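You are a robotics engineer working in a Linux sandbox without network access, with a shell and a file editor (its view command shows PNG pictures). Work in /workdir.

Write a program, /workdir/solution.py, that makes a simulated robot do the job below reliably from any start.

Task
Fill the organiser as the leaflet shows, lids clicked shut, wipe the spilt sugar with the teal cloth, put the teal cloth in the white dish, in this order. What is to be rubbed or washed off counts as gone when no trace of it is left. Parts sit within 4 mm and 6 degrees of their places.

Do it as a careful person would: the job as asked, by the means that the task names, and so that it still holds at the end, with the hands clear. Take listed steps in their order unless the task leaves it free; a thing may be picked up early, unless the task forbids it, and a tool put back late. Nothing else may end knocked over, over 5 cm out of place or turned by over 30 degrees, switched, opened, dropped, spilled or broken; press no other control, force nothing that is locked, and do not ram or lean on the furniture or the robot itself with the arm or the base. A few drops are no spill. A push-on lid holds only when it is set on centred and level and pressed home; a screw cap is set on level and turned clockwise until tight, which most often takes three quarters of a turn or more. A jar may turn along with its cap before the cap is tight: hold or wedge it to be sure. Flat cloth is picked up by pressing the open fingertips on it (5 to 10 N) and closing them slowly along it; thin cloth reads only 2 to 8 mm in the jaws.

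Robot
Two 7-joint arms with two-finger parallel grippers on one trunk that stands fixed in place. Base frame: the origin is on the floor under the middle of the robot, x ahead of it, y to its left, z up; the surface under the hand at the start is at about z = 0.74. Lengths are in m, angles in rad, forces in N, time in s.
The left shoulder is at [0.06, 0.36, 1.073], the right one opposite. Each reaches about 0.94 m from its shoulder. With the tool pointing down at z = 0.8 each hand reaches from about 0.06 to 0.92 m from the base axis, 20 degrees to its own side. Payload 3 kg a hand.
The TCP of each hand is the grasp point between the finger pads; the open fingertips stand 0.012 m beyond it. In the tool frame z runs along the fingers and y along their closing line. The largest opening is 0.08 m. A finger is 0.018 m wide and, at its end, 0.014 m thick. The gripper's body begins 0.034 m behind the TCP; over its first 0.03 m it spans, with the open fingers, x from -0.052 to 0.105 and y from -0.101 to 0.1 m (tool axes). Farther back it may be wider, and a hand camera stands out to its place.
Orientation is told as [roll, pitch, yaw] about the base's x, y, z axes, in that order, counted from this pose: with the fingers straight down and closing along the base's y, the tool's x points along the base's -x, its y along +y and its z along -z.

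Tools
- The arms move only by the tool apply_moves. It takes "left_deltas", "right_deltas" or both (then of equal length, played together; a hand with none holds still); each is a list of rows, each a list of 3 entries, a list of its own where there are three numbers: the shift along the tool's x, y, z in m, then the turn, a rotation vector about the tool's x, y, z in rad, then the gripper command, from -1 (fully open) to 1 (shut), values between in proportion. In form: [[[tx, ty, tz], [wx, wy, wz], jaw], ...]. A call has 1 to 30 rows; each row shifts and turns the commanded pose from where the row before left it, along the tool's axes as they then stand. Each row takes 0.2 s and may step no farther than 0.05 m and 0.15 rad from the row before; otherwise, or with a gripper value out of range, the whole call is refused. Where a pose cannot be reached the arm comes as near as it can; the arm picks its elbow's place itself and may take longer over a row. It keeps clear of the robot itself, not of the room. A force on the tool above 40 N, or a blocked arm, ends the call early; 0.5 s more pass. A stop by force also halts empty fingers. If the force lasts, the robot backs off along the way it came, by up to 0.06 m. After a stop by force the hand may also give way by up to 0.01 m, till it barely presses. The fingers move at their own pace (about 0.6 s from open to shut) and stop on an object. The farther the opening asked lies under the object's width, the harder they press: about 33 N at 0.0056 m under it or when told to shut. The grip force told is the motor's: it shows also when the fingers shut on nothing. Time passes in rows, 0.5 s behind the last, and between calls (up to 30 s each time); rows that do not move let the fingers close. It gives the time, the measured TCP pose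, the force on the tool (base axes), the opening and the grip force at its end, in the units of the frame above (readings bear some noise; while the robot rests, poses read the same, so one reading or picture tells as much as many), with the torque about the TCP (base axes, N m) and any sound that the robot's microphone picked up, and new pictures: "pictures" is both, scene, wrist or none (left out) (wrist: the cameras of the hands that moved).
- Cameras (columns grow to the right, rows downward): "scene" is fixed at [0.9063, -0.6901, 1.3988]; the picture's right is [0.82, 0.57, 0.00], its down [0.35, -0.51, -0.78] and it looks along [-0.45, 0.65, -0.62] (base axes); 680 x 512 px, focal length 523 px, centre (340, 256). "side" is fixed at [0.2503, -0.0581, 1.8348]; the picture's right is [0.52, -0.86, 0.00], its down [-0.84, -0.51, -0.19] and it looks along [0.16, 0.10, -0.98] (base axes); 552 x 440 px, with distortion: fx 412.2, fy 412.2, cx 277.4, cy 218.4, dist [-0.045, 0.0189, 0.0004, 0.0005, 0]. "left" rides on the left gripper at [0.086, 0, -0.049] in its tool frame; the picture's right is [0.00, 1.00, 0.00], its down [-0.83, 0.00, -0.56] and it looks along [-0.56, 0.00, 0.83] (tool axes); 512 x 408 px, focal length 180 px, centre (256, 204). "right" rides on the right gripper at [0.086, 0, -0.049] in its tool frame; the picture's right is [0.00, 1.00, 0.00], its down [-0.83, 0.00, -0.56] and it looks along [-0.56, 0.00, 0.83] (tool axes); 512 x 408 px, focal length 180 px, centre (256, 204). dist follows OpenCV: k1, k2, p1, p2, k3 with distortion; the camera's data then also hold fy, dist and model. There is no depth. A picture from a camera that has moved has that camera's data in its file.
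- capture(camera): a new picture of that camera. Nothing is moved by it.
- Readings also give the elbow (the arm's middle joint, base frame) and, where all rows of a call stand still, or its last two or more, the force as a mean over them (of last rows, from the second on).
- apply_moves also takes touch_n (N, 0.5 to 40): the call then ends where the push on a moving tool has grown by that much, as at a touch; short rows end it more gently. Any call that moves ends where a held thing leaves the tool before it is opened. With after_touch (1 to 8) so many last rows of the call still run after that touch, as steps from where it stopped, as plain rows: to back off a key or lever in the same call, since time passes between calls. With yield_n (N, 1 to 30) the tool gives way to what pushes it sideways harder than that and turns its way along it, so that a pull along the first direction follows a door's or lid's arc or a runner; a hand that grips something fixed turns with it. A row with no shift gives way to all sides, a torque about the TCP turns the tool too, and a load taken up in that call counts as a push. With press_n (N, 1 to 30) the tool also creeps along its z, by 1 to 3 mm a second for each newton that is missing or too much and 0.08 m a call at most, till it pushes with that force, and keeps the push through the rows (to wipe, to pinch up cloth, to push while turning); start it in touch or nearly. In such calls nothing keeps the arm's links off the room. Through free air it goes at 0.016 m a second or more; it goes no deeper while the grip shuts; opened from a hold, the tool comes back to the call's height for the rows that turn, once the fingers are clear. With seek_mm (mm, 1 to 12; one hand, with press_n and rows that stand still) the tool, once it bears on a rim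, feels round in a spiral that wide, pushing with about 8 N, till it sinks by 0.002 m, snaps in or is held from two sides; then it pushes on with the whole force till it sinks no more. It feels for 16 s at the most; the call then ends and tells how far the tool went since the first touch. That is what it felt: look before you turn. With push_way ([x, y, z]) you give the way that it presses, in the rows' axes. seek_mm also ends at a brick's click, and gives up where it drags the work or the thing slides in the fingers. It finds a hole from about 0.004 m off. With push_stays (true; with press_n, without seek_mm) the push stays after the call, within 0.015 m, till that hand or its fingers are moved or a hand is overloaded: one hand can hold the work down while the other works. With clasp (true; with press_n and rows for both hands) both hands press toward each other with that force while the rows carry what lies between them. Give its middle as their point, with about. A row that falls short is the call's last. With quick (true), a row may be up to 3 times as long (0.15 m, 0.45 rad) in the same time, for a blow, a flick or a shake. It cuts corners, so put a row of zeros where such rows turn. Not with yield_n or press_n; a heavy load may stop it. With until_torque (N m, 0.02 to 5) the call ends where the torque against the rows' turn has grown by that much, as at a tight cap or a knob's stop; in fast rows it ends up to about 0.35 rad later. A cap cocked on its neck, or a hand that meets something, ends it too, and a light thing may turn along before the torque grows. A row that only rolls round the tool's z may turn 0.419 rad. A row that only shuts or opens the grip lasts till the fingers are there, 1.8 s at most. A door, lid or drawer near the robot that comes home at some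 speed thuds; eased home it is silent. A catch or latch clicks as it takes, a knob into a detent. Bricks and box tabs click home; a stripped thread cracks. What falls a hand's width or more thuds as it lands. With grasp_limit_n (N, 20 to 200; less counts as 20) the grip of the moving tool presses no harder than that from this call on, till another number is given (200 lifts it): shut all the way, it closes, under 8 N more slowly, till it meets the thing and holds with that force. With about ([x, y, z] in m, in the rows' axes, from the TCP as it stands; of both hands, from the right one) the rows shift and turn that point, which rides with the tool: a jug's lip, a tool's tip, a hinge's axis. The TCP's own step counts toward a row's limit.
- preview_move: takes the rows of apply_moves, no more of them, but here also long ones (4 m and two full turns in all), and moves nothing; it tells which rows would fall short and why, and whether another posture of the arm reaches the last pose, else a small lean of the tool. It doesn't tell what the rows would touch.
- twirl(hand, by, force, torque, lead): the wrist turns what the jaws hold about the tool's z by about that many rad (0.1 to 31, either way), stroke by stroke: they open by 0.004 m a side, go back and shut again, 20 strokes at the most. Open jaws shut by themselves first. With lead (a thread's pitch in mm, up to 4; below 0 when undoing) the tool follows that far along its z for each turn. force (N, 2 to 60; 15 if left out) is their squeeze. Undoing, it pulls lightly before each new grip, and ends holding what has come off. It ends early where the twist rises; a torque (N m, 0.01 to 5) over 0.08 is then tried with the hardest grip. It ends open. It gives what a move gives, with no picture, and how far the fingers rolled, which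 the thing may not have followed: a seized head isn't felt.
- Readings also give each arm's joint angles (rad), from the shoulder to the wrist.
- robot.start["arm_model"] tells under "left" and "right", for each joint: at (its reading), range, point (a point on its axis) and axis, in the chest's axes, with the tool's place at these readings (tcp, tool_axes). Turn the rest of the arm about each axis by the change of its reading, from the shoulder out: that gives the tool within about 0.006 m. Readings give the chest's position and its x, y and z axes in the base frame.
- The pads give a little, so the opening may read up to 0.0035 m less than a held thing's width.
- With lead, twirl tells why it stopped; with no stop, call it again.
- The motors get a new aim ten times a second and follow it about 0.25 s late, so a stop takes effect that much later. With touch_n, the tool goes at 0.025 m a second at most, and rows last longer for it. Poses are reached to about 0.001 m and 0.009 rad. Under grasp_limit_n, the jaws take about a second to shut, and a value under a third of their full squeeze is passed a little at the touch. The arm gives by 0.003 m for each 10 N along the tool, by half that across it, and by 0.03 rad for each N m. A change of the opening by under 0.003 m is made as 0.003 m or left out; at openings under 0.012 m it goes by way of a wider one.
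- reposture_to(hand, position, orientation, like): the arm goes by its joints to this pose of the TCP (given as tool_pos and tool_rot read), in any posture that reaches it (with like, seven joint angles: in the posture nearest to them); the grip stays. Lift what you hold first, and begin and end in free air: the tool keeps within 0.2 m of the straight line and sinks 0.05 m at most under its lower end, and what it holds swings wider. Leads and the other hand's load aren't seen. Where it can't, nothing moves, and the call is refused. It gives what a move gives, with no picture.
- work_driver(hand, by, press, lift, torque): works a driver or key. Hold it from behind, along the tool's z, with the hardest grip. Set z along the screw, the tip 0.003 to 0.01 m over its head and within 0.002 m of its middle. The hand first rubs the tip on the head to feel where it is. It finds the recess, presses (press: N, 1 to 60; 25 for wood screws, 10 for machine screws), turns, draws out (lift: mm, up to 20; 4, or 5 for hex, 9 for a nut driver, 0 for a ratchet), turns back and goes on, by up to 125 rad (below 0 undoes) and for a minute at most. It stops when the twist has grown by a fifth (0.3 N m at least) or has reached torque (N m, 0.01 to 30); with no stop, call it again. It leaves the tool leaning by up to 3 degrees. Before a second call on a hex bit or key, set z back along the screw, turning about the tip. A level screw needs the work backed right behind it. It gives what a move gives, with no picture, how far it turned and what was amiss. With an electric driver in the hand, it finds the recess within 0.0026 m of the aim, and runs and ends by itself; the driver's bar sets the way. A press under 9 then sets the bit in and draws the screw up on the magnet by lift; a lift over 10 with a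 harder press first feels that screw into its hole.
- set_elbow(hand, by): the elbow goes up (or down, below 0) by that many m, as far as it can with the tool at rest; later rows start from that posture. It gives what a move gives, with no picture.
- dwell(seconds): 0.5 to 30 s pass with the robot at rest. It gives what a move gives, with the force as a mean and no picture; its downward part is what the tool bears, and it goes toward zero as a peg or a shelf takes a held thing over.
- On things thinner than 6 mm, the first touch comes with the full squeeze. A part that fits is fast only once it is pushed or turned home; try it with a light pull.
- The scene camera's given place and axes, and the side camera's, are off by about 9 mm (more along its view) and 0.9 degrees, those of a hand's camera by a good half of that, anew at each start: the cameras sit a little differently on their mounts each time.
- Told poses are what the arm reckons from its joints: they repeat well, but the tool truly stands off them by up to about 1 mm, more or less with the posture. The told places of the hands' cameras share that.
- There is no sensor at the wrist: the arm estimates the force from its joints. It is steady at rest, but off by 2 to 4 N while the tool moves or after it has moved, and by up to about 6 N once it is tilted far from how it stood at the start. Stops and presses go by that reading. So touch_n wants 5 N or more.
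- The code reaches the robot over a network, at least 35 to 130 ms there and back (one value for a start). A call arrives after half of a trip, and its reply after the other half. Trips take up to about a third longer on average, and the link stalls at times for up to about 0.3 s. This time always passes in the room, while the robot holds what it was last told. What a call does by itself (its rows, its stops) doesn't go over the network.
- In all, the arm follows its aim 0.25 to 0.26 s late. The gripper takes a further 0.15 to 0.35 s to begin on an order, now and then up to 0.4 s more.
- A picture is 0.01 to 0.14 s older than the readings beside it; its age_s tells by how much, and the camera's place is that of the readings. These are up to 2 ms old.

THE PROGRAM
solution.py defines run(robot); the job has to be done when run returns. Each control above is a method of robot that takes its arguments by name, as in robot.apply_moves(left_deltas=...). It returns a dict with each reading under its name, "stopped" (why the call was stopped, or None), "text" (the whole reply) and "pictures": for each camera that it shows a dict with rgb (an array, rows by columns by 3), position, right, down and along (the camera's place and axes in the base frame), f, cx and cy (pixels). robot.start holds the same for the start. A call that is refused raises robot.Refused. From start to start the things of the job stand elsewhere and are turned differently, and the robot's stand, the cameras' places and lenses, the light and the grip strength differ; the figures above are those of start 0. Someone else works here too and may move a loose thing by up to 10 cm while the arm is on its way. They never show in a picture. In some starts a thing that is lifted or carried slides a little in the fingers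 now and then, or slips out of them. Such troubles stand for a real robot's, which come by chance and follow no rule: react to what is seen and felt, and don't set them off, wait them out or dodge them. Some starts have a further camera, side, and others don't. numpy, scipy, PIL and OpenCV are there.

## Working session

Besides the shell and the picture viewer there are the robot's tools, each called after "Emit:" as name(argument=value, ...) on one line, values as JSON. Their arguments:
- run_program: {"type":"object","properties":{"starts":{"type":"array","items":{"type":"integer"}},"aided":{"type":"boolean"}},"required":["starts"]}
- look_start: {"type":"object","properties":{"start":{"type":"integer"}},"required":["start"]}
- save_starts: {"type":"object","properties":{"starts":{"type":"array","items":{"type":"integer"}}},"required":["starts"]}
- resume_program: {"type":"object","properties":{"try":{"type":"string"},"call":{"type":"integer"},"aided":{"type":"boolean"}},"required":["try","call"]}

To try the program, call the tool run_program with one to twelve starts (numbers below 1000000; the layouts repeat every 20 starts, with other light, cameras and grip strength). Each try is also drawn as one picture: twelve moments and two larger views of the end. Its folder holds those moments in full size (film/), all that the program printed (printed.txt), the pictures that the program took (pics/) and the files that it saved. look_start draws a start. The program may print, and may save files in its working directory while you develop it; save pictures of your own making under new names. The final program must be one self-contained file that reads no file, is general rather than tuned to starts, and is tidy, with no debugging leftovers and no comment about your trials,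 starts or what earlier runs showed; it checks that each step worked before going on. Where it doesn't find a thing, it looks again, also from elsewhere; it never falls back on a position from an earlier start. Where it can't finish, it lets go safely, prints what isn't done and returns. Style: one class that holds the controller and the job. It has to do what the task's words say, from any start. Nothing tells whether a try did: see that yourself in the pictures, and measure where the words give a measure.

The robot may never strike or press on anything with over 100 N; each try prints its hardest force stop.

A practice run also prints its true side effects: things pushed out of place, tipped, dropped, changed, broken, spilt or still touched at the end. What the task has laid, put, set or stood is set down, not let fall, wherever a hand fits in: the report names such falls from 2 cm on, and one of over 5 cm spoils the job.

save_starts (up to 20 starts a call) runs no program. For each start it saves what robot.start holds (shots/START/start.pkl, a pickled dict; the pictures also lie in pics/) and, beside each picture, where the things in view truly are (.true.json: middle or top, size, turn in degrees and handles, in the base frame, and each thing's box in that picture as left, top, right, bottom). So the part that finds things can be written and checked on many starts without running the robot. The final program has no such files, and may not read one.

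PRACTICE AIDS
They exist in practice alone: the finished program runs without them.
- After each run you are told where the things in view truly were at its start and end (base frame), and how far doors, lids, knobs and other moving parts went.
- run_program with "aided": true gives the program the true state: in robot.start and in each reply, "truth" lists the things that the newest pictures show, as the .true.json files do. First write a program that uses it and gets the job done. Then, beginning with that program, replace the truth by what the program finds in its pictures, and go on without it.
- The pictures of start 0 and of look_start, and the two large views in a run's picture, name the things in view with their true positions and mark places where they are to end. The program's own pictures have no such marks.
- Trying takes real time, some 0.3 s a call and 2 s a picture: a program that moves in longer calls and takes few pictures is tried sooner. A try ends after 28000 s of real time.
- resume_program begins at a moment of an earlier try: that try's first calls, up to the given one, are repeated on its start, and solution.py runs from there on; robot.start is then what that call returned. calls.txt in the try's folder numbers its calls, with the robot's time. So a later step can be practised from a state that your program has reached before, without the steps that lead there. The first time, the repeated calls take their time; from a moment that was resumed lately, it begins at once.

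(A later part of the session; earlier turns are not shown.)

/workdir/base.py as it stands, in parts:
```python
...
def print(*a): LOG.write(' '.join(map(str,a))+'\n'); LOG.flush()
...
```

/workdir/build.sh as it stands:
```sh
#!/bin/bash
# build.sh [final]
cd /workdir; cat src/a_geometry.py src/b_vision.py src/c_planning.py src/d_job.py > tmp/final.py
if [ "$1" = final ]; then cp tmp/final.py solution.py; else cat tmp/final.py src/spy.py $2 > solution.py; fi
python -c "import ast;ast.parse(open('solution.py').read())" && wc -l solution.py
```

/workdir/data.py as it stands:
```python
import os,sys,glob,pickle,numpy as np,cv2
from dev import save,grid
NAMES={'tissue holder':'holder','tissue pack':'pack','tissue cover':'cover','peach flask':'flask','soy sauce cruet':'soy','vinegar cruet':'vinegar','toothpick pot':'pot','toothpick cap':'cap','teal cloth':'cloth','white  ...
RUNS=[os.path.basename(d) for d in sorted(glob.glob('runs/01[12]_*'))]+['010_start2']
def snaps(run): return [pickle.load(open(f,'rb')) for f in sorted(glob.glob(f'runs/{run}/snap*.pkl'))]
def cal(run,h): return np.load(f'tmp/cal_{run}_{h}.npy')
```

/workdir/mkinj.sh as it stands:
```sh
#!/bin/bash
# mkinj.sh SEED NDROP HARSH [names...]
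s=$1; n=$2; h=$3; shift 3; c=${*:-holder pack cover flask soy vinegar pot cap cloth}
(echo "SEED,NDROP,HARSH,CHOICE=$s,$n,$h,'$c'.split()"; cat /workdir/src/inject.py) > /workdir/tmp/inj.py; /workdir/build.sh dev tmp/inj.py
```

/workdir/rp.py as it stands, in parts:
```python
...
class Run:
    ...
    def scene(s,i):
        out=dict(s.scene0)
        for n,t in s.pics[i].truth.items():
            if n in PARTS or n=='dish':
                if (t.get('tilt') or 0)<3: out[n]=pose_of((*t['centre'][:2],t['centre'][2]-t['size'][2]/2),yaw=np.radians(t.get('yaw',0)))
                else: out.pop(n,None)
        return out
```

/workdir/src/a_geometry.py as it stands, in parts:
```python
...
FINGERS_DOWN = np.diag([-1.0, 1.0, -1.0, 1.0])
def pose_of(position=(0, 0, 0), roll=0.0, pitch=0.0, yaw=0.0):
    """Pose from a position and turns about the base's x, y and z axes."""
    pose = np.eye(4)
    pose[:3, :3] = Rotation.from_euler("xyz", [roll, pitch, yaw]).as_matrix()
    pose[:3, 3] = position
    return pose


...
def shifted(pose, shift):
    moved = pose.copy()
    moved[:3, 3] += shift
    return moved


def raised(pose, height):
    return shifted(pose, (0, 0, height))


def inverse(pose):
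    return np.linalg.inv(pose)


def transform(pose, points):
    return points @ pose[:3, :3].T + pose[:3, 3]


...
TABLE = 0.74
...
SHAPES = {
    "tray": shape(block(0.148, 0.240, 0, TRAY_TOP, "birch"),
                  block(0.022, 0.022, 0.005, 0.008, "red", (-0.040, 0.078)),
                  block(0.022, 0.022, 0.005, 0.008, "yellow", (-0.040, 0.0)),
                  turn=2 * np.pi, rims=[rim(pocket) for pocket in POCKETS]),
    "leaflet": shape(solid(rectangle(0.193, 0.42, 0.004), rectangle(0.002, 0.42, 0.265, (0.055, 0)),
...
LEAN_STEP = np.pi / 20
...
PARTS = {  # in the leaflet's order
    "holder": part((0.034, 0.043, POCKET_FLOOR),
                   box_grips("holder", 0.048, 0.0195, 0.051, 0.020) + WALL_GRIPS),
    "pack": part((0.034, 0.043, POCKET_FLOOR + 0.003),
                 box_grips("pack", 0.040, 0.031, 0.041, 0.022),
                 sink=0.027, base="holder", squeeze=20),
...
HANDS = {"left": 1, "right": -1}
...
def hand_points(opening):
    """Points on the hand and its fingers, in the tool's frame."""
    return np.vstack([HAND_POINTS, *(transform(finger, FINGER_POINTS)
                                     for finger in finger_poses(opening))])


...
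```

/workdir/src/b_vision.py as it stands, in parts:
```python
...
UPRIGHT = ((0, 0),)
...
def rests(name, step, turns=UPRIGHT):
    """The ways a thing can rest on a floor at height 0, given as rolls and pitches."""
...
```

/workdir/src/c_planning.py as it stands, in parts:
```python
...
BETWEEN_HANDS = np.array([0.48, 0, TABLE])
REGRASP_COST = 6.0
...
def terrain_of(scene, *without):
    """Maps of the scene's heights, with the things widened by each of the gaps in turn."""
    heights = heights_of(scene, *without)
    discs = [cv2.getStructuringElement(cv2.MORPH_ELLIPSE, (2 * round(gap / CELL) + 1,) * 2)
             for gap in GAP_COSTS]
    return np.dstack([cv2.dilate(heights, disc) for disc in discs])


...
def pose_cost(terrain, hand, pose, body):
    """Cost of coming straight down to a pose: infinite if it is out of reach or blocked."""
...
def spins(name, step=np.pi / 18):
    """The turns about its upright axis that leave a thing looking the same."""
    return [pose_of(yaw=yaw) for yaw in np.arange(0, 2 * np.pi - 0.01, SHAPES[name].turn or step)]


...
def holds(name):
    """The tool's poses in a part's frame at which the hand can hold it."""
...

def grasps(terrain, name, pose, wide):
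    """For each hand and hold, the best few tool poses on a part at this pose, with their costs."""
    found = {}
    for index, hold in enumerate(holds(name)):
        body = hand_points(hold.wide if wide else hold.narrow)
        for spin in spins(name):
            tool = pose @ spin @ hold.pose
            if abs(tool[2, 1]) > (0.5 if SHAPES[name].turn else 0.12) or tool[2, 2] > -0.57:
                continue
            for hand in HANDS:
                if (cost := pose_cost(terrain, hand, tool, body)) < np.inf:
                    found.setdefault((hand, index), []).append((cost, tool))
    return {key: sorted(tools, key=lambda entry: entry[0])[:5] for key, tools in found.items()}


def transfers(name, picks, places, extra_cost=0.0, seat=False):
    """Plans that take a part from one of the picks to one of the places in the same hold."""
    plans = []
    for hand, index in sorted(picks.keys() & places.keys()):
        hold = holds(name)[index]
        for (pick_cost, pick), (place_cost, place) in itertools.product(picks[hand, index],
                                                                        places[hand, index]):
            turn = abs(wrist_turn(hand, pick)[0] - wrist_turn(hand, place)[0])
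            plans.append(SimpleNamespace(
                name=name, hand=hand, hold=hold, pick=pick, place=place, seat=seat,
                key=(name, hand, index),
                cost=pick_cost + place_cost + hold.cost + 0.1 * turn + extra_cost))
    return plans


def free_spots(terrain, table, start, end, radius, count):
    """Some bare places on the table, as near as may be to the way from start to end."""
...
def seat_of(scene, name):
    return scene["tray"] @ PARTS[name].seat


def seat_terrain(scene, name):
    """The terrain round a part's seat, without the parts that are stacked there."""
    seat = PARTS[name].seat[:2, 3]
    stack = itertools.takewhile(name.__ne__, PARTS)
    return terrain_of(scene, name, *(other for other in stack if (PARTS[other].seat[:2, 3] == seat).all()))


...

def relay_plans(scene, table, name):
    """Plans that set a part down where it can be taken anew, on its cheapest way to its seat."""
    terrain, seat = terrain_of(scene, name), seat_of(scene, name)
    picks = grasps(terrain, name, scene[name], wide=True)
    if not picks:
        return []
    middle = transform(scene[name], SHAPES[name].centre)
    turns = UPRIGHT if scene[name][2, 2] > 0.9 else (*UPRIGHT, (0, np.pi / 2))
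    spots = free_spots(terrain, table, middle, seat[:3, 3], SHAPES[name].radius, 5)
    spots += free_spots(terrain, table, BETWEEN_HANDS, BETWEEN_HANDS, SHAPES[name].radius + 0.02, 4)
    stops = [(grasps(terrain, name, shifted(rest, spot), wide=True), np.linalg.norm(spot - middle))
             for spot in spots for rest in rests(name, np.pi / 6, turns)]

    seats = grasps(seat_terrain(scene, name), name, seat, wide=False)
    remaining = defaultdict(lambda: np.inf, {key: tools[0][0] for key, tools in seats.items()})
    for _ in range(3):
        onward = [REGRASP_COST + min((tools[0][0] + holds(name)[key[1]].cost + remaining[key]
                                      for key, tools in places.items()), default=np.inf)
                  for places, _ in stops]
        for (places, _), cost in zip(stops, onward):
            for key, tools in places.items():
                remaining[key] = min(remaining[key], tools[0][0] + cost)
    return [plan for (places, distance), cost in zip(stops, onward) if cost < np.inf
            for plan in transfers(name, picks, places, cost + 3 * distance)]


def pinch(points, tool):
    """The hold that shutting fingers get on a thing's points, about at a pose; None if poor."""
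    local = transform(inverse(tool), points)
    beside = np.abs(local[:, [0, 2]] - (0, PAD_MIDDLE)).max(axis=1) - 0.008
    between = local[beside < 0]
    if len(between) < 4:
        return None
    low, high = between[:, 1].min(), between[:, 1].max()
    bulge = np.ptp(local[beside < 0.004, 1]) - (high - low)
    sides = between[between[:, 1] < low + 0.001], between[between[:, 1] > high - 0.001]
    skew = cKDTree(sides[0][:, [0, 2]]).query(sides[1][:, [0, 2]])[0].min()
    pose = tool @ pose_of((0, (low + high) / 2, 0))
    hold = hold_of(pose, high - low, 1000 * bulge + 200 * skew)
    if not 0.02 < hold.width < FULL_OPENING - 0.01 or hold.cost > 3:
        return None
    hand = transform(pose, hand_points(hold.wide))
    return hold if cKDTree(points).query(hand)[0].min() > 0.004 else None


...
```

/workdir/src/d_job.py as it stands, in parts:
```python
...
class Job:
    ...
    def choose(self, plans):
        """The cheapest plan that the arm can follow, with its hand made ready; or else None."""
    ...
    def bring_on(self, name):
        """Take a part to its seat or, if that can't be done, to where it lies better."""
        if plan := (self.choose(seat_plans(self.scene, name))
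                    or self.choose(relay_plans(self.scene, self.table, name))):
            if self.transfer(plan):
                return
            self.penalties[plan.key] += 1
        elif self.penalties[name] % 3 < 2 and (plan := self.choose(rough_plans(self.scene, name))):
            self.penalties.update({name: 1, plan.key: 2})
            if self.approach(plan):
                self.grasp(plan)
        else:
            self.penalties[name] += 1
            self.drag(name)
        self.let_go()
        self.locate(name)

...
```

```bash
cd /workdir && python - <<'E'
p='src/c_planning.py'; s=open(p).read()
old=s[s.index('def grasps('):s.index('def transfers(')]
new='''def grasps(terrain, name, pose, wide, tilts=(0,)):
    """For each hand and hold, the best few tool poses on a part at this pose, with their costs.

    tilts: how far the part may be tipped from that pose, to settle into it once it is let go.
    """
    found = {}
    for index, hold in enumerate(holds(name)):
        body = hand_points(hold.wide if wide else hold.narrow)
        for spin, tilt in itertools.product(spins(name), tilts):
            tool = pose @ spin @ hold.pose
            if tilt:
                tool = raised(tool @ pose_of(pitch=tilt), abs(tilt) * SHAPES[name].radius)
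            if abs(tool[2, 1]) > (0.5 if SHAPES[name].turn else 0.12) or tool[2, 2] > -0.57:
                continue
            for hand in HANDS:
                if (cost := pose_cost(terrain, hand, tool, body) + 10 * abs(tilt)) < np.inf:
                    found.setdefault((hand, index), []).append((cost, tool))
    return {key: sorted(tools, key=lambda entry: entry[0])[:5] for key, tools in found.items()}


'''
s=s.replace(old,new)
old=s[s.index('def relay_plans('):s.index('def pinch(')]
new='''def relay_plans(scene, table, name, tipped=False):
    """Plans that set a part down where it can be taken anew, on its cheapest way to its seat."""
    terrain, seat, radius = terrain_of(scene, name), seat_of(scene, name), SHAPES[name].radius
    picks = grasps(terrain, name, scene[name], wide=True)
    if not picks:
        return []
    middle = transform(scene[name], SHAPES[name].centre)
    turns = UPRIGHT if scene[name][2, 2] > 0.9 else (*UPRIGHT, (0, np.pi / 2))
    spots = free_spots(terrain, table, middle, seat[:3, 3], radius, 5)
    spots += free_spots(terrain, table, BETWEEN_HANDS, BETWEEN_HANDS, radius + 0.02, 4)
    stops = []
    for spot, rest in itertools.product(spots, rests(name, np.pi / 6, turns)):
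        places = onward = grasps(terrain, name, shifted(rest, spot), wide=True)
        if tipped:
            places = {**grasps(terrain, name, shifted(rest, spot), True, (-LEAN_STEP, LEAN_STEP)),
                      **onward}
        stops.append(SimpleNamespace(places=places, picks=onward, way=np.linalg.norm(spot - middle)))

    seats = grasps(seat_terrain(scene, name), name, seat, wide=False)
    remaining = defaultdict(lambda: np.inf, {key: tools[0][0] for key, tools in seats.items()})
    for _, stop in itertools.product(range(4), stops):
        stop.cost = REGRASP_COST + min((tools[0][0] + holds(name)[key[1]].cost + remaining[key]
                                        for key, tools in stop.picks.items()), default=np.inf)
        for key, tools in stop.places.items():
            remaining[key] = min(remaining[key], tools[0][0] + stop.cost)
    return [plan for stop in stops if stop.cost < np.inf
            for plan in transfers(name, picks, stop.places, stop.cost + 3 * stop.way)]


'''
s=s.replace(old,new)
open(p,'w').write(s)
p='src/d_job.py'; s=open(p).read()
s=s.replace('''                    or self.choose(relay_plans(self.scene, self.table, name))):''','''                    or self.choose(relay_plans(self.scene, self.table, name))
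                    or self.choose(relay_plans(self.scene, self.table, name, tipped=True))):''')
open(p,'w').write(s)
E
cat > tmp/rg2.py <<'E'
exec(open('rp.py').read())
R=Run('025_start9'); sc=R.scene(158)
for name,turn in (('cap',(np.pi,0)),('cap',(0,np.pi/2)),('pot',(0,np.pi/2)),('pot',(np.pi,0)),('holder',(np.pi,0)),('holder',(np.pi/2,0)),('pack',(np.pi,0)),('pack',(np.pi/2,0)),('cover',(np.pi,0)),('cover',(np.pi/2,0)),('soy',(0,np.pi/2)),('flask',(0,np.pi/2))):
    s={k:v for k,v in sc.items() if k not in list(PARTS)[list(PARTS).index(name):]}
    s[name]=shifted(rests(name,np.pi/6,(turn,))[0],(0.479,0.021,TABLE))
    for tipped in (False,True):
        t0=time.process_time(); pl=sorted(relay_plans(s,R.table,name,tipped),key=lambda p:p.cost)
        g=lambda T:np.degrees(Rotation.from_matrix((T@FINGERS_DOWN)[:3,:3]).as_euler('xyz')).round()
        print(name,np.degrees(turn),tipped,len(pl),'%.1fs'%(time.process_time()-t0),*(('c %.1f'%pl[0].cost,g(pl[0].pick),g(pl[0].place),'up %.2f'%(pl[0].place@inverse(pl[0].pick)@s[name])[2,2]) if pl else ()))
        if pl: break
E
python tmp/rg2.py
```

```text
cap [180.   0.] False 0 5.9s
cap [180.   0.] True 1245 18.8s c 10.7 [   0.   45. -120.] [   0.  -36. -120.] up -0.16
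cap [ 0. 90.] False 1193 6.1s c 7.8 [0. 0. 0.] [  0.   0. -90.] up 0.00
pot [ 0. 90.] False 1170 5.6s c 7.9 [  0.   0. 180.] [ 0.  0. 90.] up 0.00
pot [180.   0.] False 0 0.1s
pot [180.   0.] True 0 0.1s
holder [180.   0.] False 593 6.2s c 9.1 [-0. 36.  0.] [ -0. -54. -30.] up 0.00
holder [90.  0.] False 1177 6.0s c 9.1 [  0. -36. 180.] [  0.  54. 150.] up 0.00
pack [180.   0.] False 1221 5.0s c 8.9 [-0. 45. -0.] [  0. -45. 120.] up 0.00
pack [90.  0.] False 909 5.0s c 9.0 [ 0. 45.  0.] [ -0. -45. 120.] up 0.00
cover [180.   0.] False 716 3.6s c 9.0 [-0. 45. -0.] [ -0. -45. -30.] up 0.00
cover [90.  0.] False 1171 3.2s c 9.1 [ 0. 45.  0.] [ -0. -45. -30.] up 0.00
soy [ 0. 90.] False 1621 5.0s c 7.5 [0. 0. 0.] [0. 0. 0.] up 0.00
flask [ 0. 90.] False 741 3.7s c 7.5 [0. 0. 0.] [0. 0. 0.] up 0.00
```

```bash
cd /workdir && ./mkinj.sh 7 3 0.4 holder pack cover pot cap
```

```text
2047 solution.py
```

Emit:
run_program(starts=[40,41,42,43,44,45,46,47], aided=true)

```text
start 40: the program ran to its end; ended at 757 s after 400 calls; force stops 0; side effects: none; picture: runs/031_start40/film.png
truly, at the start (base frame, m): tissue holder middle [0.395, 0.191, 0.755], turned 170.0 degrees; tissue pack middle [0.327, 0.037, 0.763], turned 86.0 degrees; peach flask middle [0.59, -0.14, 0.8], turned -136.0 degrees; soy sauce cruet middle [0.375, -0.175, 0.783], turned -163.0 degrees; vinegar cruet middle [0.395, -0.026, 0.783], turned -53.0 degrees; toothpick pot middle [0.398, -0.328, 0.77], turned -118.0 degrees; tissue cover middle [0.623, 0.268, 0.762], turned 151.0 degrees; toothpick cap middle [0.302, -0.17, 0.752], turned -11.0 degrees; teal cloth middle [0.378, 0.341, 0.745], its own corners [[0.324, 0.393, 0.741], [0.321, 0.387, 0.744], [0.321,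 0.386, 0.746], [0.329, 0.391, 0.749]], 28% lying open; spilt sugar middle [0.395, 0.0, 0.74], turned 90.0 degrees; white dish top [0.542, -0.348, 0.743], turned 88.0 degrees; white dish middle [0.542, -0.348, 0.748], turned -92.0 degrees; leaflet middle [0.855, -0.086, 0.873], turned -95.0 degrees
truly, at the end (base frame, m): tissue holder middle [0.605, 0.068, 0.761], turned 90.0 degrees; tissue pack middle [0.604, 0.068, 0.773], turned 90.0 degrees; peach flask middle [0.604, -0.054, 0.806], turned -136.0 degrees; soy sauce cruet middle [0.53, 0.102, 0.789], turned -163.0 degrees; vinegar cruet middle [0.53, 0.026, 0.789], turned -45.0 degrees; toothpick pot middle [0.531, -0.053, 0.777], turned 163.0 degrees; tissue cover middle [0.605, 0.068, 0.784], turned 90.0 degrees; toothpick cap middle [0.531, -0.053, 0.802], turned -145.0 degrees; teal cloth middle [0.551, -0.357, 0.755], its own corners [[0.57, -0.294, 0.747], [0.564, -0.294, 0.749], [0.555, -0.292, 0.748], [0.558, -0.294, 0.753]], 23% lying open; spilt sugar middle [0.395, 0.0, 0.74], turned 90.0 degrees; white dish top [0.542, -0.348, 0.743], turned 88.0 degrees; brush comb middle [0.46, -0.815, 0.751], turned -90.0 degrees

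start 41: the program ran to its end; ended at 903 s after 433 calls; force stops 0; side effects: none; picture: runs/031_start41/film.png
truly, at the start (base frame, m): tissue holder middle [0.741, 0.265, 0.755], turned -33.0 degrees; tissue pack middle [0.517, -0.146, 0.763], turned 110.0 degrees; peach flask middle [0.517, 0.069, 0.8], turned 98.0 degrees; soy sauce cruet middle [0.468, -0.514, 0.783], turned 83.0 degrees; vinegar cruet middle [0.635, -0.26, 0.783], turned 96.0 degrees; toothpick pot middle [0.541, -0.404, 0.77], turned -152.0 degrees; tissue cover middle [0.616, 0.125, 0.762], turned -94.0 degrees; toothpick cap middle [0.439, -0.162, 0.752], turned 25.0 degrees; teal cloth middle [0.478, 0.241, 0.745], its own corners [[0.424, 0.293, 0.741], [0.422, 0.287, 0.744], [0.421, 0.285, 0.746], [0.429, 0.291, 0.749]], 28% lying open; spilt sugar middle [0.495, -0.1, 0.74], turned 90.0 degrees; white dish top [0.678, -0.415, 0.743], turned 87.0 degrees; white dish middle [0.678, -0.415, 0.748], turned -93.0 degrees
truly, at the end (base frame, m): tissue holder middle [0.704, -0.032, 0.761], turned -90.0 degrees; tissue pack middle [0.704, -0.033, 0.773], turned 90.0 degrees; peach flask middle [0.705, -0.152, 0.806], turned 98.0 degrees; soy sauce cruet middle [0.631, 0.003, 0.789], turned 103.0 degrees; vinegar cruet middle [0.63, -0.074, 0.789], turned 116.0 degrees; toothpick pot middle [0.63, -0.153, 0.777], turned 147.0 degrees; tissue cover middle [0.704, -0.032, 0.784], turned -90.0 degrees; toothpick cap middle [0.63, -0.153, 0.802], turned 114.0 degrees; teal cloth middle [0.675, -0.413, 0.764], its own corners [[0.624, -0.435, 0.745], [0.627, -0.438, 0.747], [0.62, -0.434, 0.748], [0.625, -0.424, 0.748]], 18% lying open; spilt sugar middle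 [0.495, -0.1, 0.74], turned 90.0 degrees

start 42: the program ran to its end; ended at 1050 s after 494 calls; force stops 0; side effects: or pot cap on the floor; picture: runs/031_start42/film.png
truly, at the start (base frame, m): tissue holder middle [0.64, 0.115, 0.755], turned 34.0 degrees; tissue pack middle [0.371, 0.12, 0.763], turned 153.0 degrees; peach flask middle [0.344, -0.2, 0.8], turned -155.0 degrees; soy sauce cruet middle [0.457, 0.003, 0.783], turned 124.0 degrees; vinegar cruet middle [0.491, 0.1, 0.783], turned -107.0 degrees; toothpick pot middle [0.341, -0.409, 0.77], turned -1.0 degrees; tissue cover middle [0.656, 0.284, 0.762], turned 81.0 degrees; toothpick cap middle [0.685, -0.112, 0.752], turned -82.0 degrees; teal cloth middle [0.378, 0.241, 0.745], its own corners [[0.324, 0.293, 0.741], [0.321, 0.287, 0.744], [0.321, 0.286, 0.746], [0.329, 0.291, 0.749]], 28% lying open; spilt sugar middle [0.395, -0.1, 0.74], turned 90.0 degrees; white dish top [0.522, -0.409, 0.743], turned 136.0 degrees; white dish middle [0.522, -0.409, 0.748], turned -44.0 degrees; leaflet middle [0.851, -0.134, 0.873], turned -94.0 degrees
truly, at the end (base frame, m): tissue holder middle [0.604, -0.032, 0.761], turned 89.0 degrees; tissue pack middle [0.606, -0.033, 0.773], turned 89.0 degrees; peach flask middle [0.604, -0.153, 0.806], turned -155.0 degrees; soy sauce cruet middle [0.529, 0.002, 0.789], turned 124.0 degrees; vinegar cruet middle [0.53, -0.076, 0.789], turned -107.0 degrees; toothpick pot middle [0.53, -0.153, 0.777], turned 129.0 degrees; tissue cover middle [0.604, -0.032, 0.784], turned 89.0 degrees; toothpick cap middle [1.01, -0.434, 0.012], turned -11.0 degrees; teal cloth middle [0.378, 0.241, 0.745], its own corners [[0.324, 0.293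, 0.741], [0.321, 0.287, 0.744], [0.321, 0.286, 0.746], [0.329, 0.291, 0.749]], 28% lying open; spilt sugar middle [0.395, -0.1, 0.74], turned 90.0 degrees; white dish top [0.522, -0.409, 0.743], turned 136.0 degrees; white dish middle [0.522, -0.409, 0.748], turned -44.0 degrees
Stopped: the cap was not found.
Not done: fit the cap.
Not done: wipe up the sugar.
Not done: put the cloth in the dish.

start 43: the program ran to its end; ended at 717 s after 348 calls; force stops 0; side effects: none; picture: runs/031_start43/film.png
truly, at the start (base frame, m): tissue holder middle [0.577, 0.107, 0.755], turned 6.0 degrees; tissue pack middle [0.395, 0.049, 0.763], turned -65.0 degrees; peach flask middle [0.408, -0.137, 0.8], turned -153.0 degrees; soy sauce cruet middle [0.54, -0.263, 0.783], turned 137.0 degrees; vinegar cruet middle [0.435, -0.273, 0.783], turned -103.0 degrees; toothpick pot middle [0.303, -0.349, 0.77], turned 57.0 degrees; tissue cover middle [0.579, 0.211, 0.762], turned -165.0 degrees; toothpick cap middle [0.316, -0.253, 0.752], turned -118.0 degrees; teal cloth middle [0.328, 0.241, 0.745], its own corners [[0.274, 0.293, 0.741], [0.271, 0.287, 0.744], [0.271, 0.286, 0.746], [0.279, 0.291, 0.749]], 28% lying open; spilt sugar middle [0.345, -0.1, 0.74], turned 90.0 degrees; white dish top [0.48, -0.416, 0.743], turned 81.0 degrees; leaflet middle [0.793, -0.01, 0.873], turned -90.0 degrees; white dish middle [0.48, -0.416, 0.748], turned -99.0 degrees
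truly, at the end (base frame, m): tissue holder middle [0.554, -0.033, 0.761], turned 90.0 degrees; tissue pack middle [0.555, -0.034, 0.773], turned -90.0 degrees; peach flask middle [0.554, -0.154, 0.806], turned -153.0 degrees; soy sauce cruet middle [0.48, 0.004, 0.789], turned 137.0 degrees; vinegar cruet middle [0.48, -0.074, 0.789], turned -92.0 degrees; toothpick pot middle [0.481, -0.153, 0.777], turned -163.0 degrees; tissue cover middle [0.554, -0.033, 0.784], turned -90.0 degrees; toothpick cap middle [0.481, -0.153, 0.802], turned -125.0 degrees; teal cloth middle [0.475, -0.411, 0.763], its own corners [[0.423, -0.393, 0.746], [0.435, -0.373, 0.745], [0.436, -0.367, 0.75], [0.442, -0.366, 0.752]], 18% lying open; spilt sugar middle [0.345, -0.1, 0.74], turned 90.0 degrees; white dish top [0.48, -0.416, 0.743], turned 81.0 degrees; white dish middle [0.48, -0.416, 0.748], turned -99.0 degrees

start 44: the program ran to its end; ended at 836 s after 415 calls; force stops 0; side effects: none; picture: runs/031_start44/film.png
truly, at the start (base frame, m): tissue holder middle [0.764, 0.077, 0.755], turned 94.0 degrees; tissue pack middle [0.463, 0.064, 0.763], turned 30.0 degrees; peach flask middle [0.456, -0.143, 0.8], turned 171.0 degrees; soy sauce cruet middle [0.428, -0.304, 0.783], turned -5.0 degrees; vinegar cruet middle [0.437, -0.059, 0.783], turned -16.0 degrees; toothpick pot middle [0.479, -0.47, 0.77], turned -23.0 degrees; tissue cover middle [0.634, 0.262, 0.762], turned -8.0 degrees; toothpick cap middle [0.552, -0.329, 0.752], turned -21.0 degrees; teal cloth middle [0.428, 0.241, 0.745], its own corners [[0.374, 0.293, 0.741], [0.371, 0.287, 0.744], [0.371, 0.286, 0.746], [0.379, 0.291, 0.749]], 28% lying open; spilt sugar middle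 [0.445, -0.1, 0.74], turned 90.0 degrees; white dish top [0.708, -0.378, 0.743], turned 84.0 degrees; white dish middle [0.708, -0.378, 0.748], turned -96.0 degrees
truly, at the end (base frame, m): tissue holder middle [0.654, -0.032, 0.761], turned 90.0 degrees; tissue pack middle [0.653, -0.033, 0.773], turned -90.0 degrees; peach flask middle [0.655, -0.152, 0.806], turned 171.0 degrees; soy sauce cruet middle [0.58, 0.002, 0.789], turned -4.0 degrees; vinegar cruet middle [0.581, -0.075, 0.789], turned -16.0 degrees; toothpick pot middle [0.581, -0.153, 0.777], turned -163.0 degrees; tissue cover middle [0.654, -0.032, 0.784], turned -90.0 degrees; toothpick cap middle [0.581, -0.153, 0.802], turned 40.0 degrees; teal cloth middle [0.694, -0.368, 0.764], its own corners [[0.659, -0.39, 0.745], [0.661, -0.403, 0.747], [0.634, -0.361, 0.745], [0.635, -0.351, 0.745]], 18% lying open; spilt sugar middle [0.445, -0.1, 0.74], turned 90.0 degrees; white dish top [0.708, -0.378, 0.743], turned 84.0 degrees

start 45: the program ran to its end; ended at 652 s after 342 calls; force stops 0; side effects: none; picture: runs/031_start45/film.png
truly, at the start (base frame, m): tissue holder middle [0.828, 0.364, 0.755], turned -167.0 degrees; tissue pack middle [0.63, 0.187, 0.763], turned -105.0 degrees; peach flask middle [0.773, 0.214, 0.8], turned -60.0 degrees; soy sauce cruet middle [0.482, -0.012, 0.783], turned 171.0 degrees; vinegar cruet middle [0.524, -0.111, 0.783], turned -88.0 degrees; toothpick pot middle [0.732, -0.37, 0.77], turned 47.0 degrees; tissue cover middle [0.463, 0.114, 0.762], turned 90.0 degrees; toothpick cap middle [0.452, -0.17, 0.752], turned -152.0 degrees; teal cloth middle [0.528, 0.341, 0.745], its own corners [[0.474, 0.393, 0.741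], [0.471, 0.387, 0.744], [0.471, 0.386, 0.746], [0.479, 0.391, 0.749]], 28% lying open; spilt sugar middle [0.545, 0.0, 0.74], turned 90.0 degrees; white dish top [0.669, -0.199, 0.743], turned -98.0 degrees; white dish middle [0.669, -0.199, 0.748], turned 82.0 degrees; leaflet middle [0.957, 0.072, 0.873], turned -85.0 degrees
truly, at the end (base frame, m): tissue holder middle [0.755, 0.068, 0.761], turned 90.0 degrees; tissue pack middle [0.754, 0.068, 0.773], turned -90.0 degrees; peach flask middle [0.754, -0.053, 0.806], turned -60.0 degrees; soy sauce cruet middle [0.68, 0.102, 0.789], turned 171.0 degrees; vinegar cruet middle [0.681, 0.025, 0.789], turned -88.0 degrees; toothpick pot middle [0.681, -0.053, 0.777], turned -53.0 degrees; tissue cover middle [0.755, 0.068, 0.784], turned 90.0 degrees; toothpick cap middle [0.681, -0.054, 0.803], turned -12.0 degrees; teal cloth middle [0.669, -0.204, 0.753], its own corners [[0.697, -0.14, 0.747], [0.683, -0.138, 0.748], [0.681, -0.137, 0.749], [0.685, -0.141, 0.752]], 26% lying open; spilt sugar middle [0.545, 0.0, 0.74], turned 90.0 degrees; white dish top [0.669, -0.199, 0.743], turned -98.0 degrees

start 46: the program ran to its end; ended at 811 s after 412 calls; force stops 0; side effects: none; picture: runs/031_start46/film.png
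truly, at the start (base frame, m): tissue holder middle [0.8, 0.066, 0.755], turned -28.0 degrees; tissue pack middle [0.579, -0.055, 0.763], turned 26.0 degrees; peach flask middle [0.553, -0.428, 0.8], turned -62.0 degrees; soy sauce cruet middle [0.6, 0.029, 0.783], turned 105.0 degrees; vinegar cruet middle [0.59, -0.349, 0.783], turned -105.0 degrees; toothpick pot middle [0.495, -0.556, 0.77], turned -143.0 degrees; tissue cover middle [0.65, 0.162, 0.762], turned -87.0 degrees; toothpick cap middle [0.53, -0.147, 0.752], turned 131.0 degrees; teal cloth middle [0.528, 0.191, 0.745], its own corners [[0.474, 0.243, 0.741], [0.472, 0.237, 0.744], [0.471, 0.235, 0.746], [0.479, 0.241, 0.749]], 28% lying open; spilt sugar middle [0.545, -0.15, 0.74], turned 90.0 degrees; white dish top [0.761, -0.44, 0.743], turned 79.0 degrees; white dish middle [0.761, -0.44, 0.748], turned -101.0 degrees
truly, at the end (base frame, m): tissue holder middle [0.755, -0.081, 0.761], turned -90.0 degrees; tissue pack middle [0.755, -0.082, 0.773], turned 91.0 degrees; peach flask middle [0.755, -0.202, 0.806], turned -62.0 degrees; soy sauce cruet middle [0.681, -0.046, 0.789], turned 105.0 degrees; vinegar cruet middle [0.68, -0.125, 0.789], turned -84.0 degrees; toothpick pot middle [0.681, -0.203, 0.777], turned -9.0 degrees; tissue cover middle [0.755, -0.081, 0.784], turned 90.0 degrees; toothpick cap middle [0.681, -0.203, 0.802], turned -179.0 degrees; teal cloth middle [0.758, -0.439, 0.752], its own corners [[0.69, -0.435, 0.745], [0.688, -0.429, 0.747], [0.688, -0.427, 0.75], [0.692, -0.421, 0.754]], 25% lying open; spilt sugar middle [0.545, -0.15, 0.74], turned 90.0 degrees; white dish top [0.761, -0.44, 0.743], turned 79.0 degrees

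start 47: the program ran to its end; ended at 949 s after 475 calls; force stops 1, the hardest at 40 N; side effects: none; picture: runs/031_start47/film.png
truly, at the start (base frame, m): tissue holder middle [0.741, 0.188, 0.755], turned -73.0 degrees; tissue pack middle [0.475, 0.114, 0.763], turned 113.0 degrees; peach flask middle [0.55, -0.016, 0.8], turned 125.0 degrees; soy sauce cruet middle [0.459, -0.067, 0.783], turned 76.0 degrees; vinegar cruet middle [0.454, -0.17, 0.783], turned 115.0 degrees; toothpick pot middle [0.487, -0.335, 0.77], turned 22.0 degrees; tissue cover middle [0.619, 0.18, 0.762], turned -113.0 degrees; toothpick cap middle [0.445, 0.004, 0.752], turned -28.0 degrees; teal cloth middle [0.478, 0.291, 0.745], its own corners [[0.424, 0.343, 0.741], [0.422, 0.337, 0.744], [0.421, 0.335, 0.746], [0.429, 0.341, 0.749]], 28% lying open; spilt sugar middle [0.495, -0.05, 0.74], turned 90.0 degrees; white dish top [0.648, -0.296, 0.743], turned -89.0 degrees; white dish middle [0.648, -0.296, 0.748], turned 91.0 degrees
truly, at the end (base frame, m): tissue holder middle [0.705, 0.017, 0.761], turned -90.0 degrees; tissue pack middle [0.706, 0.016, 0.773], turned 90.0 degrees; peach flask middle [0.705, -0.102, 0.806], turned 125.0 degrees; soy sauce cruet middle [0.63, 0.054, 0.789], turned 76.0 degrees; vinegar cruet middle [0.63, -0.025, 0.789], turned 115.0 degrees; toothpick pot middle [0.629, -0.104, 0.777], turned 82.0 degrees; tissue cover middle [0.705, 0.017, 0.784], turned -90.0 degrees; toothpick cap middle [0.629, -0.104, 0.802], turned -14.0 degrees; teal cloth middle [0.645, -0.294, 0.761], its own corners [[0.593, -0.31, 0.745], [0.595, -0.317, 0.746], [0.584, -0.307, 0.756], [0.588, -0.299, 0.754]], 19% lying open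; spilt sugar middle [0.495, -0.05, 0.74], turned 90.0 degrees
```

```bash
cd /workdir; for s in 40 41 42 43; do echo == $s; python an2.py 031_start$s - 45 | cut -c1-190; done
```

```text
== 40
44/17 plan(('holder', 'right', 6) seat c0.2 170/0>90/0 [604.3 68.5 777.5]) 
62/22 plan(('pack', 'right', 6) seat c0.3 86/9>90/9 [604.3 69.0 793.3]) 
81/27 plan(('cover', 'left', 4) seat c0.1 -28/0>-90/0 [604.3 68.5 792.0]) 
97/30 INJECT cover harsh at [616.7 200.6 981.1]
98/30 < set_down  FAIL 
106/34 found cover 1.03 next 0.00 [562.2 262.2 761.5] True err[-0.8 0.2 -0.5][-0.3]
114/38 found cover 1.03 next 0.00 [562.2 262.2 761.6] True err[-0.8 0.2 -0.4][-0.3]
114/38 plan(('cover', 'left', 5) seat c0.4 -37/9>-90/9 [604.3 67.9 793.3]) 
131/43 plan(('cover', 'left', 'press')  c0.0 -90/0>-90/0 [605.3 68.5 817.6]) 
139/43 plan(('flask', 'left', 6) seat c0.0 -90/0>-90/0 [604.3 -52.5 853.5]) 
156/48 plan(('soy', 'left', 6) seat c0.0 -90/0>-90/0 [530.3 103.4 825.0]) 
173/53 plan(('vinegar', 'left', 6) seat c0.0 -90/0>-90/0 [530.3 25.4 825.0]) 
184/56 [481.5 7.0 855.7] [0.0 0.0 -90.4] F [-1.1 -1.6 -0.7] w 0.0 q3 0.18 STOP ['stopped in row 6 (left hand): the held thing left the tool; the commanded pose is now the measur
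186/56 < set_down  FAIL 
194/60 found vinegar 1.11 next 0.00 [429.3 -13.2 783.0] True err[-0.7 -0.2 -0.0] tilt 1/0
196/60 plan(('vinegar', 'right', 6) seat c0.0 88/1>90/0 [530.3 25.4 825.0]) 
213/65 plan(('pot', 'right', 4) seat c3.0 130/-18>-50/-18 [529.6 -51.7 789.2]) 
227/68 INJECT pot moving at [462.7 -196.4 907.2]
228/68 < set_down  FAIL 
236/72 found pot 1.12 next 0.00 [459.2 -211.6 770.5] True err[0.2 0.4 -0.5]
237/72 plan(('pot', 'left', 9) seat c1.4 -150/27>-150/27 [529.0 -53.4 789.8]) 
255/77 plan(('cap', 'left', 7) seat c0.6 -130/9>-150/9 [529.9 -52.8 809.6]) 
268/80 [488.9 -74.2 894.2] [0.0 -40.6 -146.3] F [-0.7 1.0 -1.1] w 0.0796 q3 0.33  ['heard: thud']
271/80 INJECT cap harsh at [489.5 -74.1 984.5]
272/80 < set_down  FAIL 
280/84 found cap 0.89 next 0.00 [328.7 -52.1 753.5] True err[-0.3 -2.1 0.5] tilt 179/178
288/88 found cap 0.82 next 0.00 [328.7 -52.0 753.4] True err[-0.3 -2.0 0.4] tilt 180/178
288/88 None 
288/88 plan(('cap', 'left', 24) RELAY c9.2 -147/-36>-150/54 [352.2 -64.5 759.6]) 
300/92 < measure_hold . None err[-1.4 -0.2 3.6] tilt 89/90 HOLD CHANGED[3.4 -0.1 -1.6]
301/92 MOVED cap [0.361, -0.06, 0.757] [0.358, -0.055, 0.757] 90
305/93 < release  FAIL 
316/97 found cap 0.95 next 0.00 [357.5 -55.4 757.5] True err[-1.5 -0.4 0.5] tilt 90/90
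318/97 plan(('cap', 'left', 0) seat c1.8 31/36>40/-54 [528.2 -54.4 810.6]) 
339/102 plan(('cap', 'left', 'press')  c0.3 -20/0>-20/0 [530.5 -54.4 826.5]) 
360/108 sugar 3414 [346.0 -70.5][440.5 69.0] [0.395, 0.0, 0.74]
369/112 plan(('cloth', 'left', 5)  c1.5 3/18>0/18 [394.1 1.1 757.2]) 
376/114 MOVED cloth [0.378, 0.341, 0.745] [0.378, 0.339, 0.752] None
377/114 MOVED cloth [0.378, 0.339, 0.752] [0.378, 0.34, 0.816] None
378/114 plan(('cloth', 'left', 5)  c1.6 0/18>0/18 [394.1 1.1 757.2]) 
389/116 sugar 0  [0.395, 0.0, 0.74]
389/116 plan(('cloth', 'left', 0)  c13.6 -47/-27>-47/-27 [541.2 -346.4 757.8]) 
396/117 MOVED cloth [0.551, -0.356, 0.759] [0.551, -0.357, 0.755] None
400/118 END [] rss 318
44 lines
== 41
43/17 plan(('holder', 'left', 6) seat c0.2 -32/0>-90/0 [704.1 -31.5 777.5]) 
57/20 INJECT holder moving at [721.5 105.5 923.1]
58/20 < set_down  FAIL 
66/24 found holder 0.95 next 0.00 [722.7 127.8 754.5] True err[-0.3 -0.2 -0.5][0.2]
66/24 plan(('holder', 'left', 5) seat c0.6 -59/-9>-90/-9 [704.1 -31.0 778.8]) 
83/29 plan(('pack', 'left', 5) seat c0.1 -70/0>-90/0 [704.1 -31.5 792.0]) 
99/32 INJECT pack harsh at [686.6 -41.9 978.4]
100/32 < set_down  FAIL 
108/36 found pack 0.12 next 0.00 [493.2 -110.6 762.5] FAIL err[1.6 87.1 -24.5][62.0] tilt 0/21
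126/44 found pack 0.14 next 0.00 [488.6 -112.2 758.6] FAIL err[1.6 87.1 -24.5][62.0] tilt 0/21
136/48 found pack 1.11 next 0.00 [684.9 -128.5 786.3] True err[-0.1 0.5 -0.7][-0.3] tilt 22/21
146/52 found pack 1.07 next 0.00 [685.2 -128.4 786.3] True err[0.2 0.6 -0.7][-0.5] tilt 21/21
148/52 plan(('pack', 'right', 5) seat c0.4 117/-17>90/0 [704.1 -31.5 792.0]) 
165/57 plan(('cover', 'right', 5) seat c0.8 86/9>90/9 [704.1 -31.0 793.3]) 
182/62 plan(('cover', 'right', 'press')  c0.0 91/0>91/0 [704.8 -31.8 817.6]) 
190/62 plan(('flask', 'right', 6) seat c0.0 70/0>70/0 [704.2 -152.5 853.5]) 
207/67 plan(('soy', 'right', 6) seat c0.2 40/0>60/0 [630.1 3.4 825.0]) 
224/72 plan(('vinegar', 'right', 6) seat c0.1 70/0>90/0 [630.1 -74.6 825.0]) 
241/77 plan(('pot', 'right', 5) seat c2.6 100/-9>40/-9 [629.7 -152.9 788.3]) 
255/81 [626.3 -153.4 789.7] [-1.1 -8.7 39.8] F [0.8 -7.4 5.2] w 0.0328 q3 -0.18  ['the right tool went since the first touch: [-0.0045, -0.0016, 0.001]']
255/81 MOVED pot [0.627, -0.153, 0.778] [0.631, -0.153, 0.777] 0
260/82 plan(('cap', 'left', 7) seat c0.6 -120/9>-160/9 [629.6 -152.8 809.6]) 
275/85 INJECT cap moving at [608.4 -153.8 936.9]
276/85 < set_down  FAIL 
284/89 found cap 0.73 next 0.00 [514.3 -204.5 752.0] True err[-0.7 -0.5 0.0] tilt 180/180
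294/93 found cap 0.78 next 0.00 [514.7 -204.1 752.0] True err[-0.3 -0.1 0.0] tilt 180/180
294/93 None 
294/93 None 
295/93 plan(('cap', 'left', 21) RELAY c10.6 -148/54>-150/-27 [467.2 -155.8 763.7]) 
309/97 MOVED cap [0.461, -0.159, 0.759] [0.468, -0.162, 0.757] 90
312/98 MOVED cap [0.468, -0.163, 0.757] [0.477, -0.177, 0.757] 90
313/98 < release  FAIL 
324/102 found cap 1.05 next 0.00 [476.4 -177.9 757.5] True err[-0.6 -0.9 0.5] tilt 90/90
326/102 plan(('cap', 'left', 2) seat c1.9 -145/54>20/-36 [628.2 -153.3 811.3]) 
346/107 plan(('cap', 'right', 'press')  c0.1 0/0>0/0 [629.4 -153.1 826.5]) 
366/113 sugar 3412 [448.0 -169.5][541.0 -30.0] [0.495, -0.1, 0.74]
377/117 plan(('cloth', 'left', 4)  c0.8 3/9>0/9 [495.1 -99.2 756.3]) 
384/119 MOVED cloth [0.478, 0.241, 0.745] [0.478, 0.238, 0.752] None
385/119 MOVED cloth [0.478, 0.238, 0.752] [0.477, 0.239, 0.813] None
386/119 plan(('cloth', 'left', 4)  c0.9 -180/9>-180/9 [494.0 -99.2 756.3]) 
397/121 sugar 0  [0.495, -0.1, 0.74]
397/121 None 
397/121 plan(('cloth', 'left', 4)  c0.8 0/9>0/9 [500.5 80.0 756.3]) 
413/126 plan(('cloth', 'right', 3)  c0.1 0/0>-3/0 [677.5 -414.7 755.0]) 
421/128 MOVED cloth [0.501, 0.076, 0.754] [0.501, 0.075, 0.761] None
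48 lines
== 42
42/17 plan(('holder', 'right', 6) seat c0.2 34/0>90/0 [604.5 -31.6 777.5]) 
62/22 plan(('pack', 'right', 5) seat c0.2 153/0>90/0 [604.5 -31.6 792.0]) 
76/25 [526.6 19.5 937.4] [-0.5 45.1 110.3] F [-0.4 0.0 0.7] w 0.08 q3 1.94  ['heard: thud']
79/25 INJECT pack harsh at [526.8 19.8 1027.1]
80/25 < set_down  FAIL 
91/29 found pack 1.15 next 0.00 [517.2 -45.0 778.0] True err[0.2 1.0 0.0][0.1] tilt 90/90
91/29 None 
93/29 plan(('pack', 'right', 27) RELAY c11.5 109/-36>180/54 [743.8 180.0 847.1]) 
105/33 < measure_hold . None err[-0.9 -0.8 -6.6][37.2] tilt 90/91 HOLD CHANGED[-5.4 -0.6 0.4]
106/33 MOVED pack [0.761, 0.181, 0.798] [0.767, 0.181, 0.797] 90
110/34 < release  FAIL 
122/38 found pack 0.82 next 0.00 [768.2 181.5 796.4] True err[1.2 0.5 0.4][-80.2] tilt 90/90
122/38 None 
125/38 plan(('pack', 'left', 24) RELAY c9.7 -90/-36>90/-36 [780.0 305.2 838.6]) 
144/43 plan(('pack', 'left', 9) seat c1.3 -90/-54>-90/36 [604.5 -33.7 795.0]) 
161/48 plan(('cover', 'left', 4) seat c0.1 -99/0>-90/0 [604.5 -31.6 792.0]) 
175/51 INJECT cover moving at [637.3 171.6 892.7]
176/51 < set_down  FAIL 
184/55 found cover 0.86 next 0.00 [642.8 207.4 759.8] True err[-0.2 0.4 -2.2][0.2] tilt 1/0
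186/55 plan(('cover', 'left', 5) seat c0.3 -98/8>-90/9 [604.5 -32.2 793.3]) 
203/60 plan(('cover', 'left', 'press')  c0.0 -91/0>-91/0 [604.5 -31.2 817.6]) 
211/60 plan(('flask', 'left', 6) seat c0.0 -100/0>-100/0 [604.5 -152.6 853.5]) 
228/65 plan(('soy', 'left', 6) seat c0.0 -80/0>-80/0 [530.5 3.4 825.0]) 
245/70 plan(('vinegar', 'left', 6) seat c0.0 -80/0>-80/0 [530.5 -74.6 825.0]) 
264/75 plan(('pot', 'right', 8) seat c3.6 0/18>130/18 [529.8 -151.8 789.2]) 
281/80 plan(('cap', 'right', 7) seat c2.4 -20/9>140/9 [530.1 -152.2 809.6]) 
294/83 [604.9 -22.9 907.5] [0.0 -39.0 36.1] F [-1.2 0.6 -0.7] w 0.08 q3 -0.11  ['heard: thud']
295/83 [604.9 -22.9 907.5] [0.0 -39.0 36.1] F [-1.3 0.6 -0.6] w 0.08 q3 -0.11  ['heard: thud, thud']
296/83 [604.3 -23.8 996.7] [0.0 -39.0 36.0] F [-1.2 -1.2 -0.8] w 0.08 q3 0.52  ['heard: thud']
297/83 INJECT cap harsh at [604.6 -23.5 996.5]
298/83 < set_down  FAIL 
309/87 found cap 0.43 next 0.00 [771.3 -80.3 762.3] FAIL err[-405.4 410.5 740.0]
328/95 found cap 0.29 next 0.00 [398.5 -129.3 752.0] True err[-611.5 304.7 740.0]
336/99 found cap 0.29 next 0.00 [393.1 -66.2 752.0] FAIL err[-611.5 304.7 740.0]
353/107 found cap 0.31 next 0.00 [398.2 -129.0 752.0] True err[-611.8 305.0 740.0]
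361/111 found cap 0.39 next 0.00 [390.3 -130.5 752.0] True err[-619.7 303.5 740.0]
362/111 plan(('cap', 'left', 7) seat c0.6 -130/9>-150/9 [530.1 -152.9 809.6]) 
367/112 < approach  FAIL 
375/116 found cap 0.28 next 0.00 [391.7 -66.3 752.0] FAIL err[-619.7 303.5 740.0]
392/124 found cap 0.29 next 0.00 [398.2 -128.9 752.0] True err[-611.8 305.1 740.0]
400/128 found cap 0.39 next 0.00 [390.7 -130.7 752.0] True err[-619.3 303.3 740.0]
401/128 plan(('cap', 'left', 8) seat c0.8 -140/18>-140/18 [529.7 -153.3 810.5]) 
406/129 < approach  FAIL 
414/133 found cap 0.22 next 0.00 [389.9 -135.5 757.4] FAIL err[-619.3 303.3 740.0]
432/141 found cap 0.31 next 0.00 [403.2 -70.4 752.0] True err[-606.8 363.6 740.0]
51 lines
== 43
42/17 plan(('holder', 'right', 7) seat c1.3 6/9>90/9 [553.9 -31.0 778.8]) 
63/22 plan(('pack', 'right', 5) seat c0.1 115/0>90/0 [553.9 -31.6 792.0]) 
80/25 INJECT pack harsh at [514.8 -10.7 976.4]
81/25 < set_down  FAIL 
89/29 found pack 1.11 next 0.00 [476.5 -53.6 777.7] True err[-0.5 0.4 -0.3][0.4] tilt 89/90
89/29 None 
89/29 plan(('pack', 'right', 30) RELAY c10.0 92/54>-30/-36 [346.5 67.8 847.8]) 
109/34 plan(('pack', 'right', 10) seat c2.1 241/-45>90/45 [553.9 -29.1 794.8]) 
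130/39 plan(('cover', 'left', 4) seat c0.2 -165/0>-90/0 [553.9 -31.6 792.0]) 
140/42 MOVED pack [0.555, -0.029, 0.773] [0.554, -0.034, 0.773] 0
144/42 INJECT cover moving at [553.8 -30.1 934.6]
145/42 < set_down  FAIL 
156/46 found cover 0.54 next 0.00 [554.0 -34.3 783.2] True err[1.0 -1.3 -1.8][0.0]
156/46 plan(('cover', 'left', 'press')  c0.0 -90/0>-90/0 [554.0 -34.3 817.0]) 
164/46 plan(('flask', 'left', 6) seat c0.0 -100/0>-100/0 [554.2 -152.6 853.5]) 
183/51 plan(('soy', 'right', 6) seat c0.0 70/0>70/0 [479.8 3.3 825.0]) 
200/56 plan(('vinegar', 'right', 7) seat c0.3 80/9>90/9 [480.0 -74.2 826.3]) 
217/61 plan(('pot', 'right', 4) seat c4.9 170/-18>-50/-18 [479.5 -151.9 789.2]) 
237/66 plan(('cap', 'left', 7) seat c1.9 -140/9>-150/9 [479.7 -153.0 809.6]) 
252/69 INJECT cap moving at [480.4 -153.8 976.1]
253/69 < set_down  FAIL 
264/73 found cap 1.05 next 0.00 [481.4 -153.8 803.9] True err[0.4 -0.8 0.9]
264/73 plan(('cap', 'left', 'press')  c0.3 -160/0>-160/0 [481.4 -153.8 827.9]) 
282/79 sugar 3282 [301.0 -166.5][389.5 -30.0] [0.345, -0.1, 0.74]
291/83 plan(('cloth', 'left', 5)  c1.9 -0/18>0/18 [346.2 -97.8 757.2]) 
298/85 MOVED cloth [0.329, 0.241, 0.745] [0.33, 0.238, 0.752] None
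299/85 MOVED cloth [0.33, 0.238, 0.752] [0.328, 0.238, 0.814] None
300/85 plan(('cloth', 'left', 5)  c1.6 0/18>0/18 [346.2 -97.8 757.2]) 
311/87 sugar 0  [0.345, -0.1, 0.74]
311/87 None 
311/87 plan(('cloth', 'left', 5)  c1.6 0/18>0/18 [361.1 100.0 757.2]) 
327/92 plan(('cloth', 'right', 4)  c0.9 0/9>-9/9 [480.3 -416.4 756.3]) 
335/94 MOVED cloth [0.36, 0.103, 0.754] [0.36, 0.1, 0.76] None
336/94 MOVED cloth [0.36, 0.1, 0.76] [0.358, 0.1, 0.826] None
337/94 plan(('cloth', 'right', 4)  c0.8 -9/9>-9/9 [480.3 -416.4 756.3]) 
344/95 MOVED cloth [0.474, -0.415, 0.764] [0.475, -0.411, 0.763] None
348/96 END [] rss 309
37 lines
```

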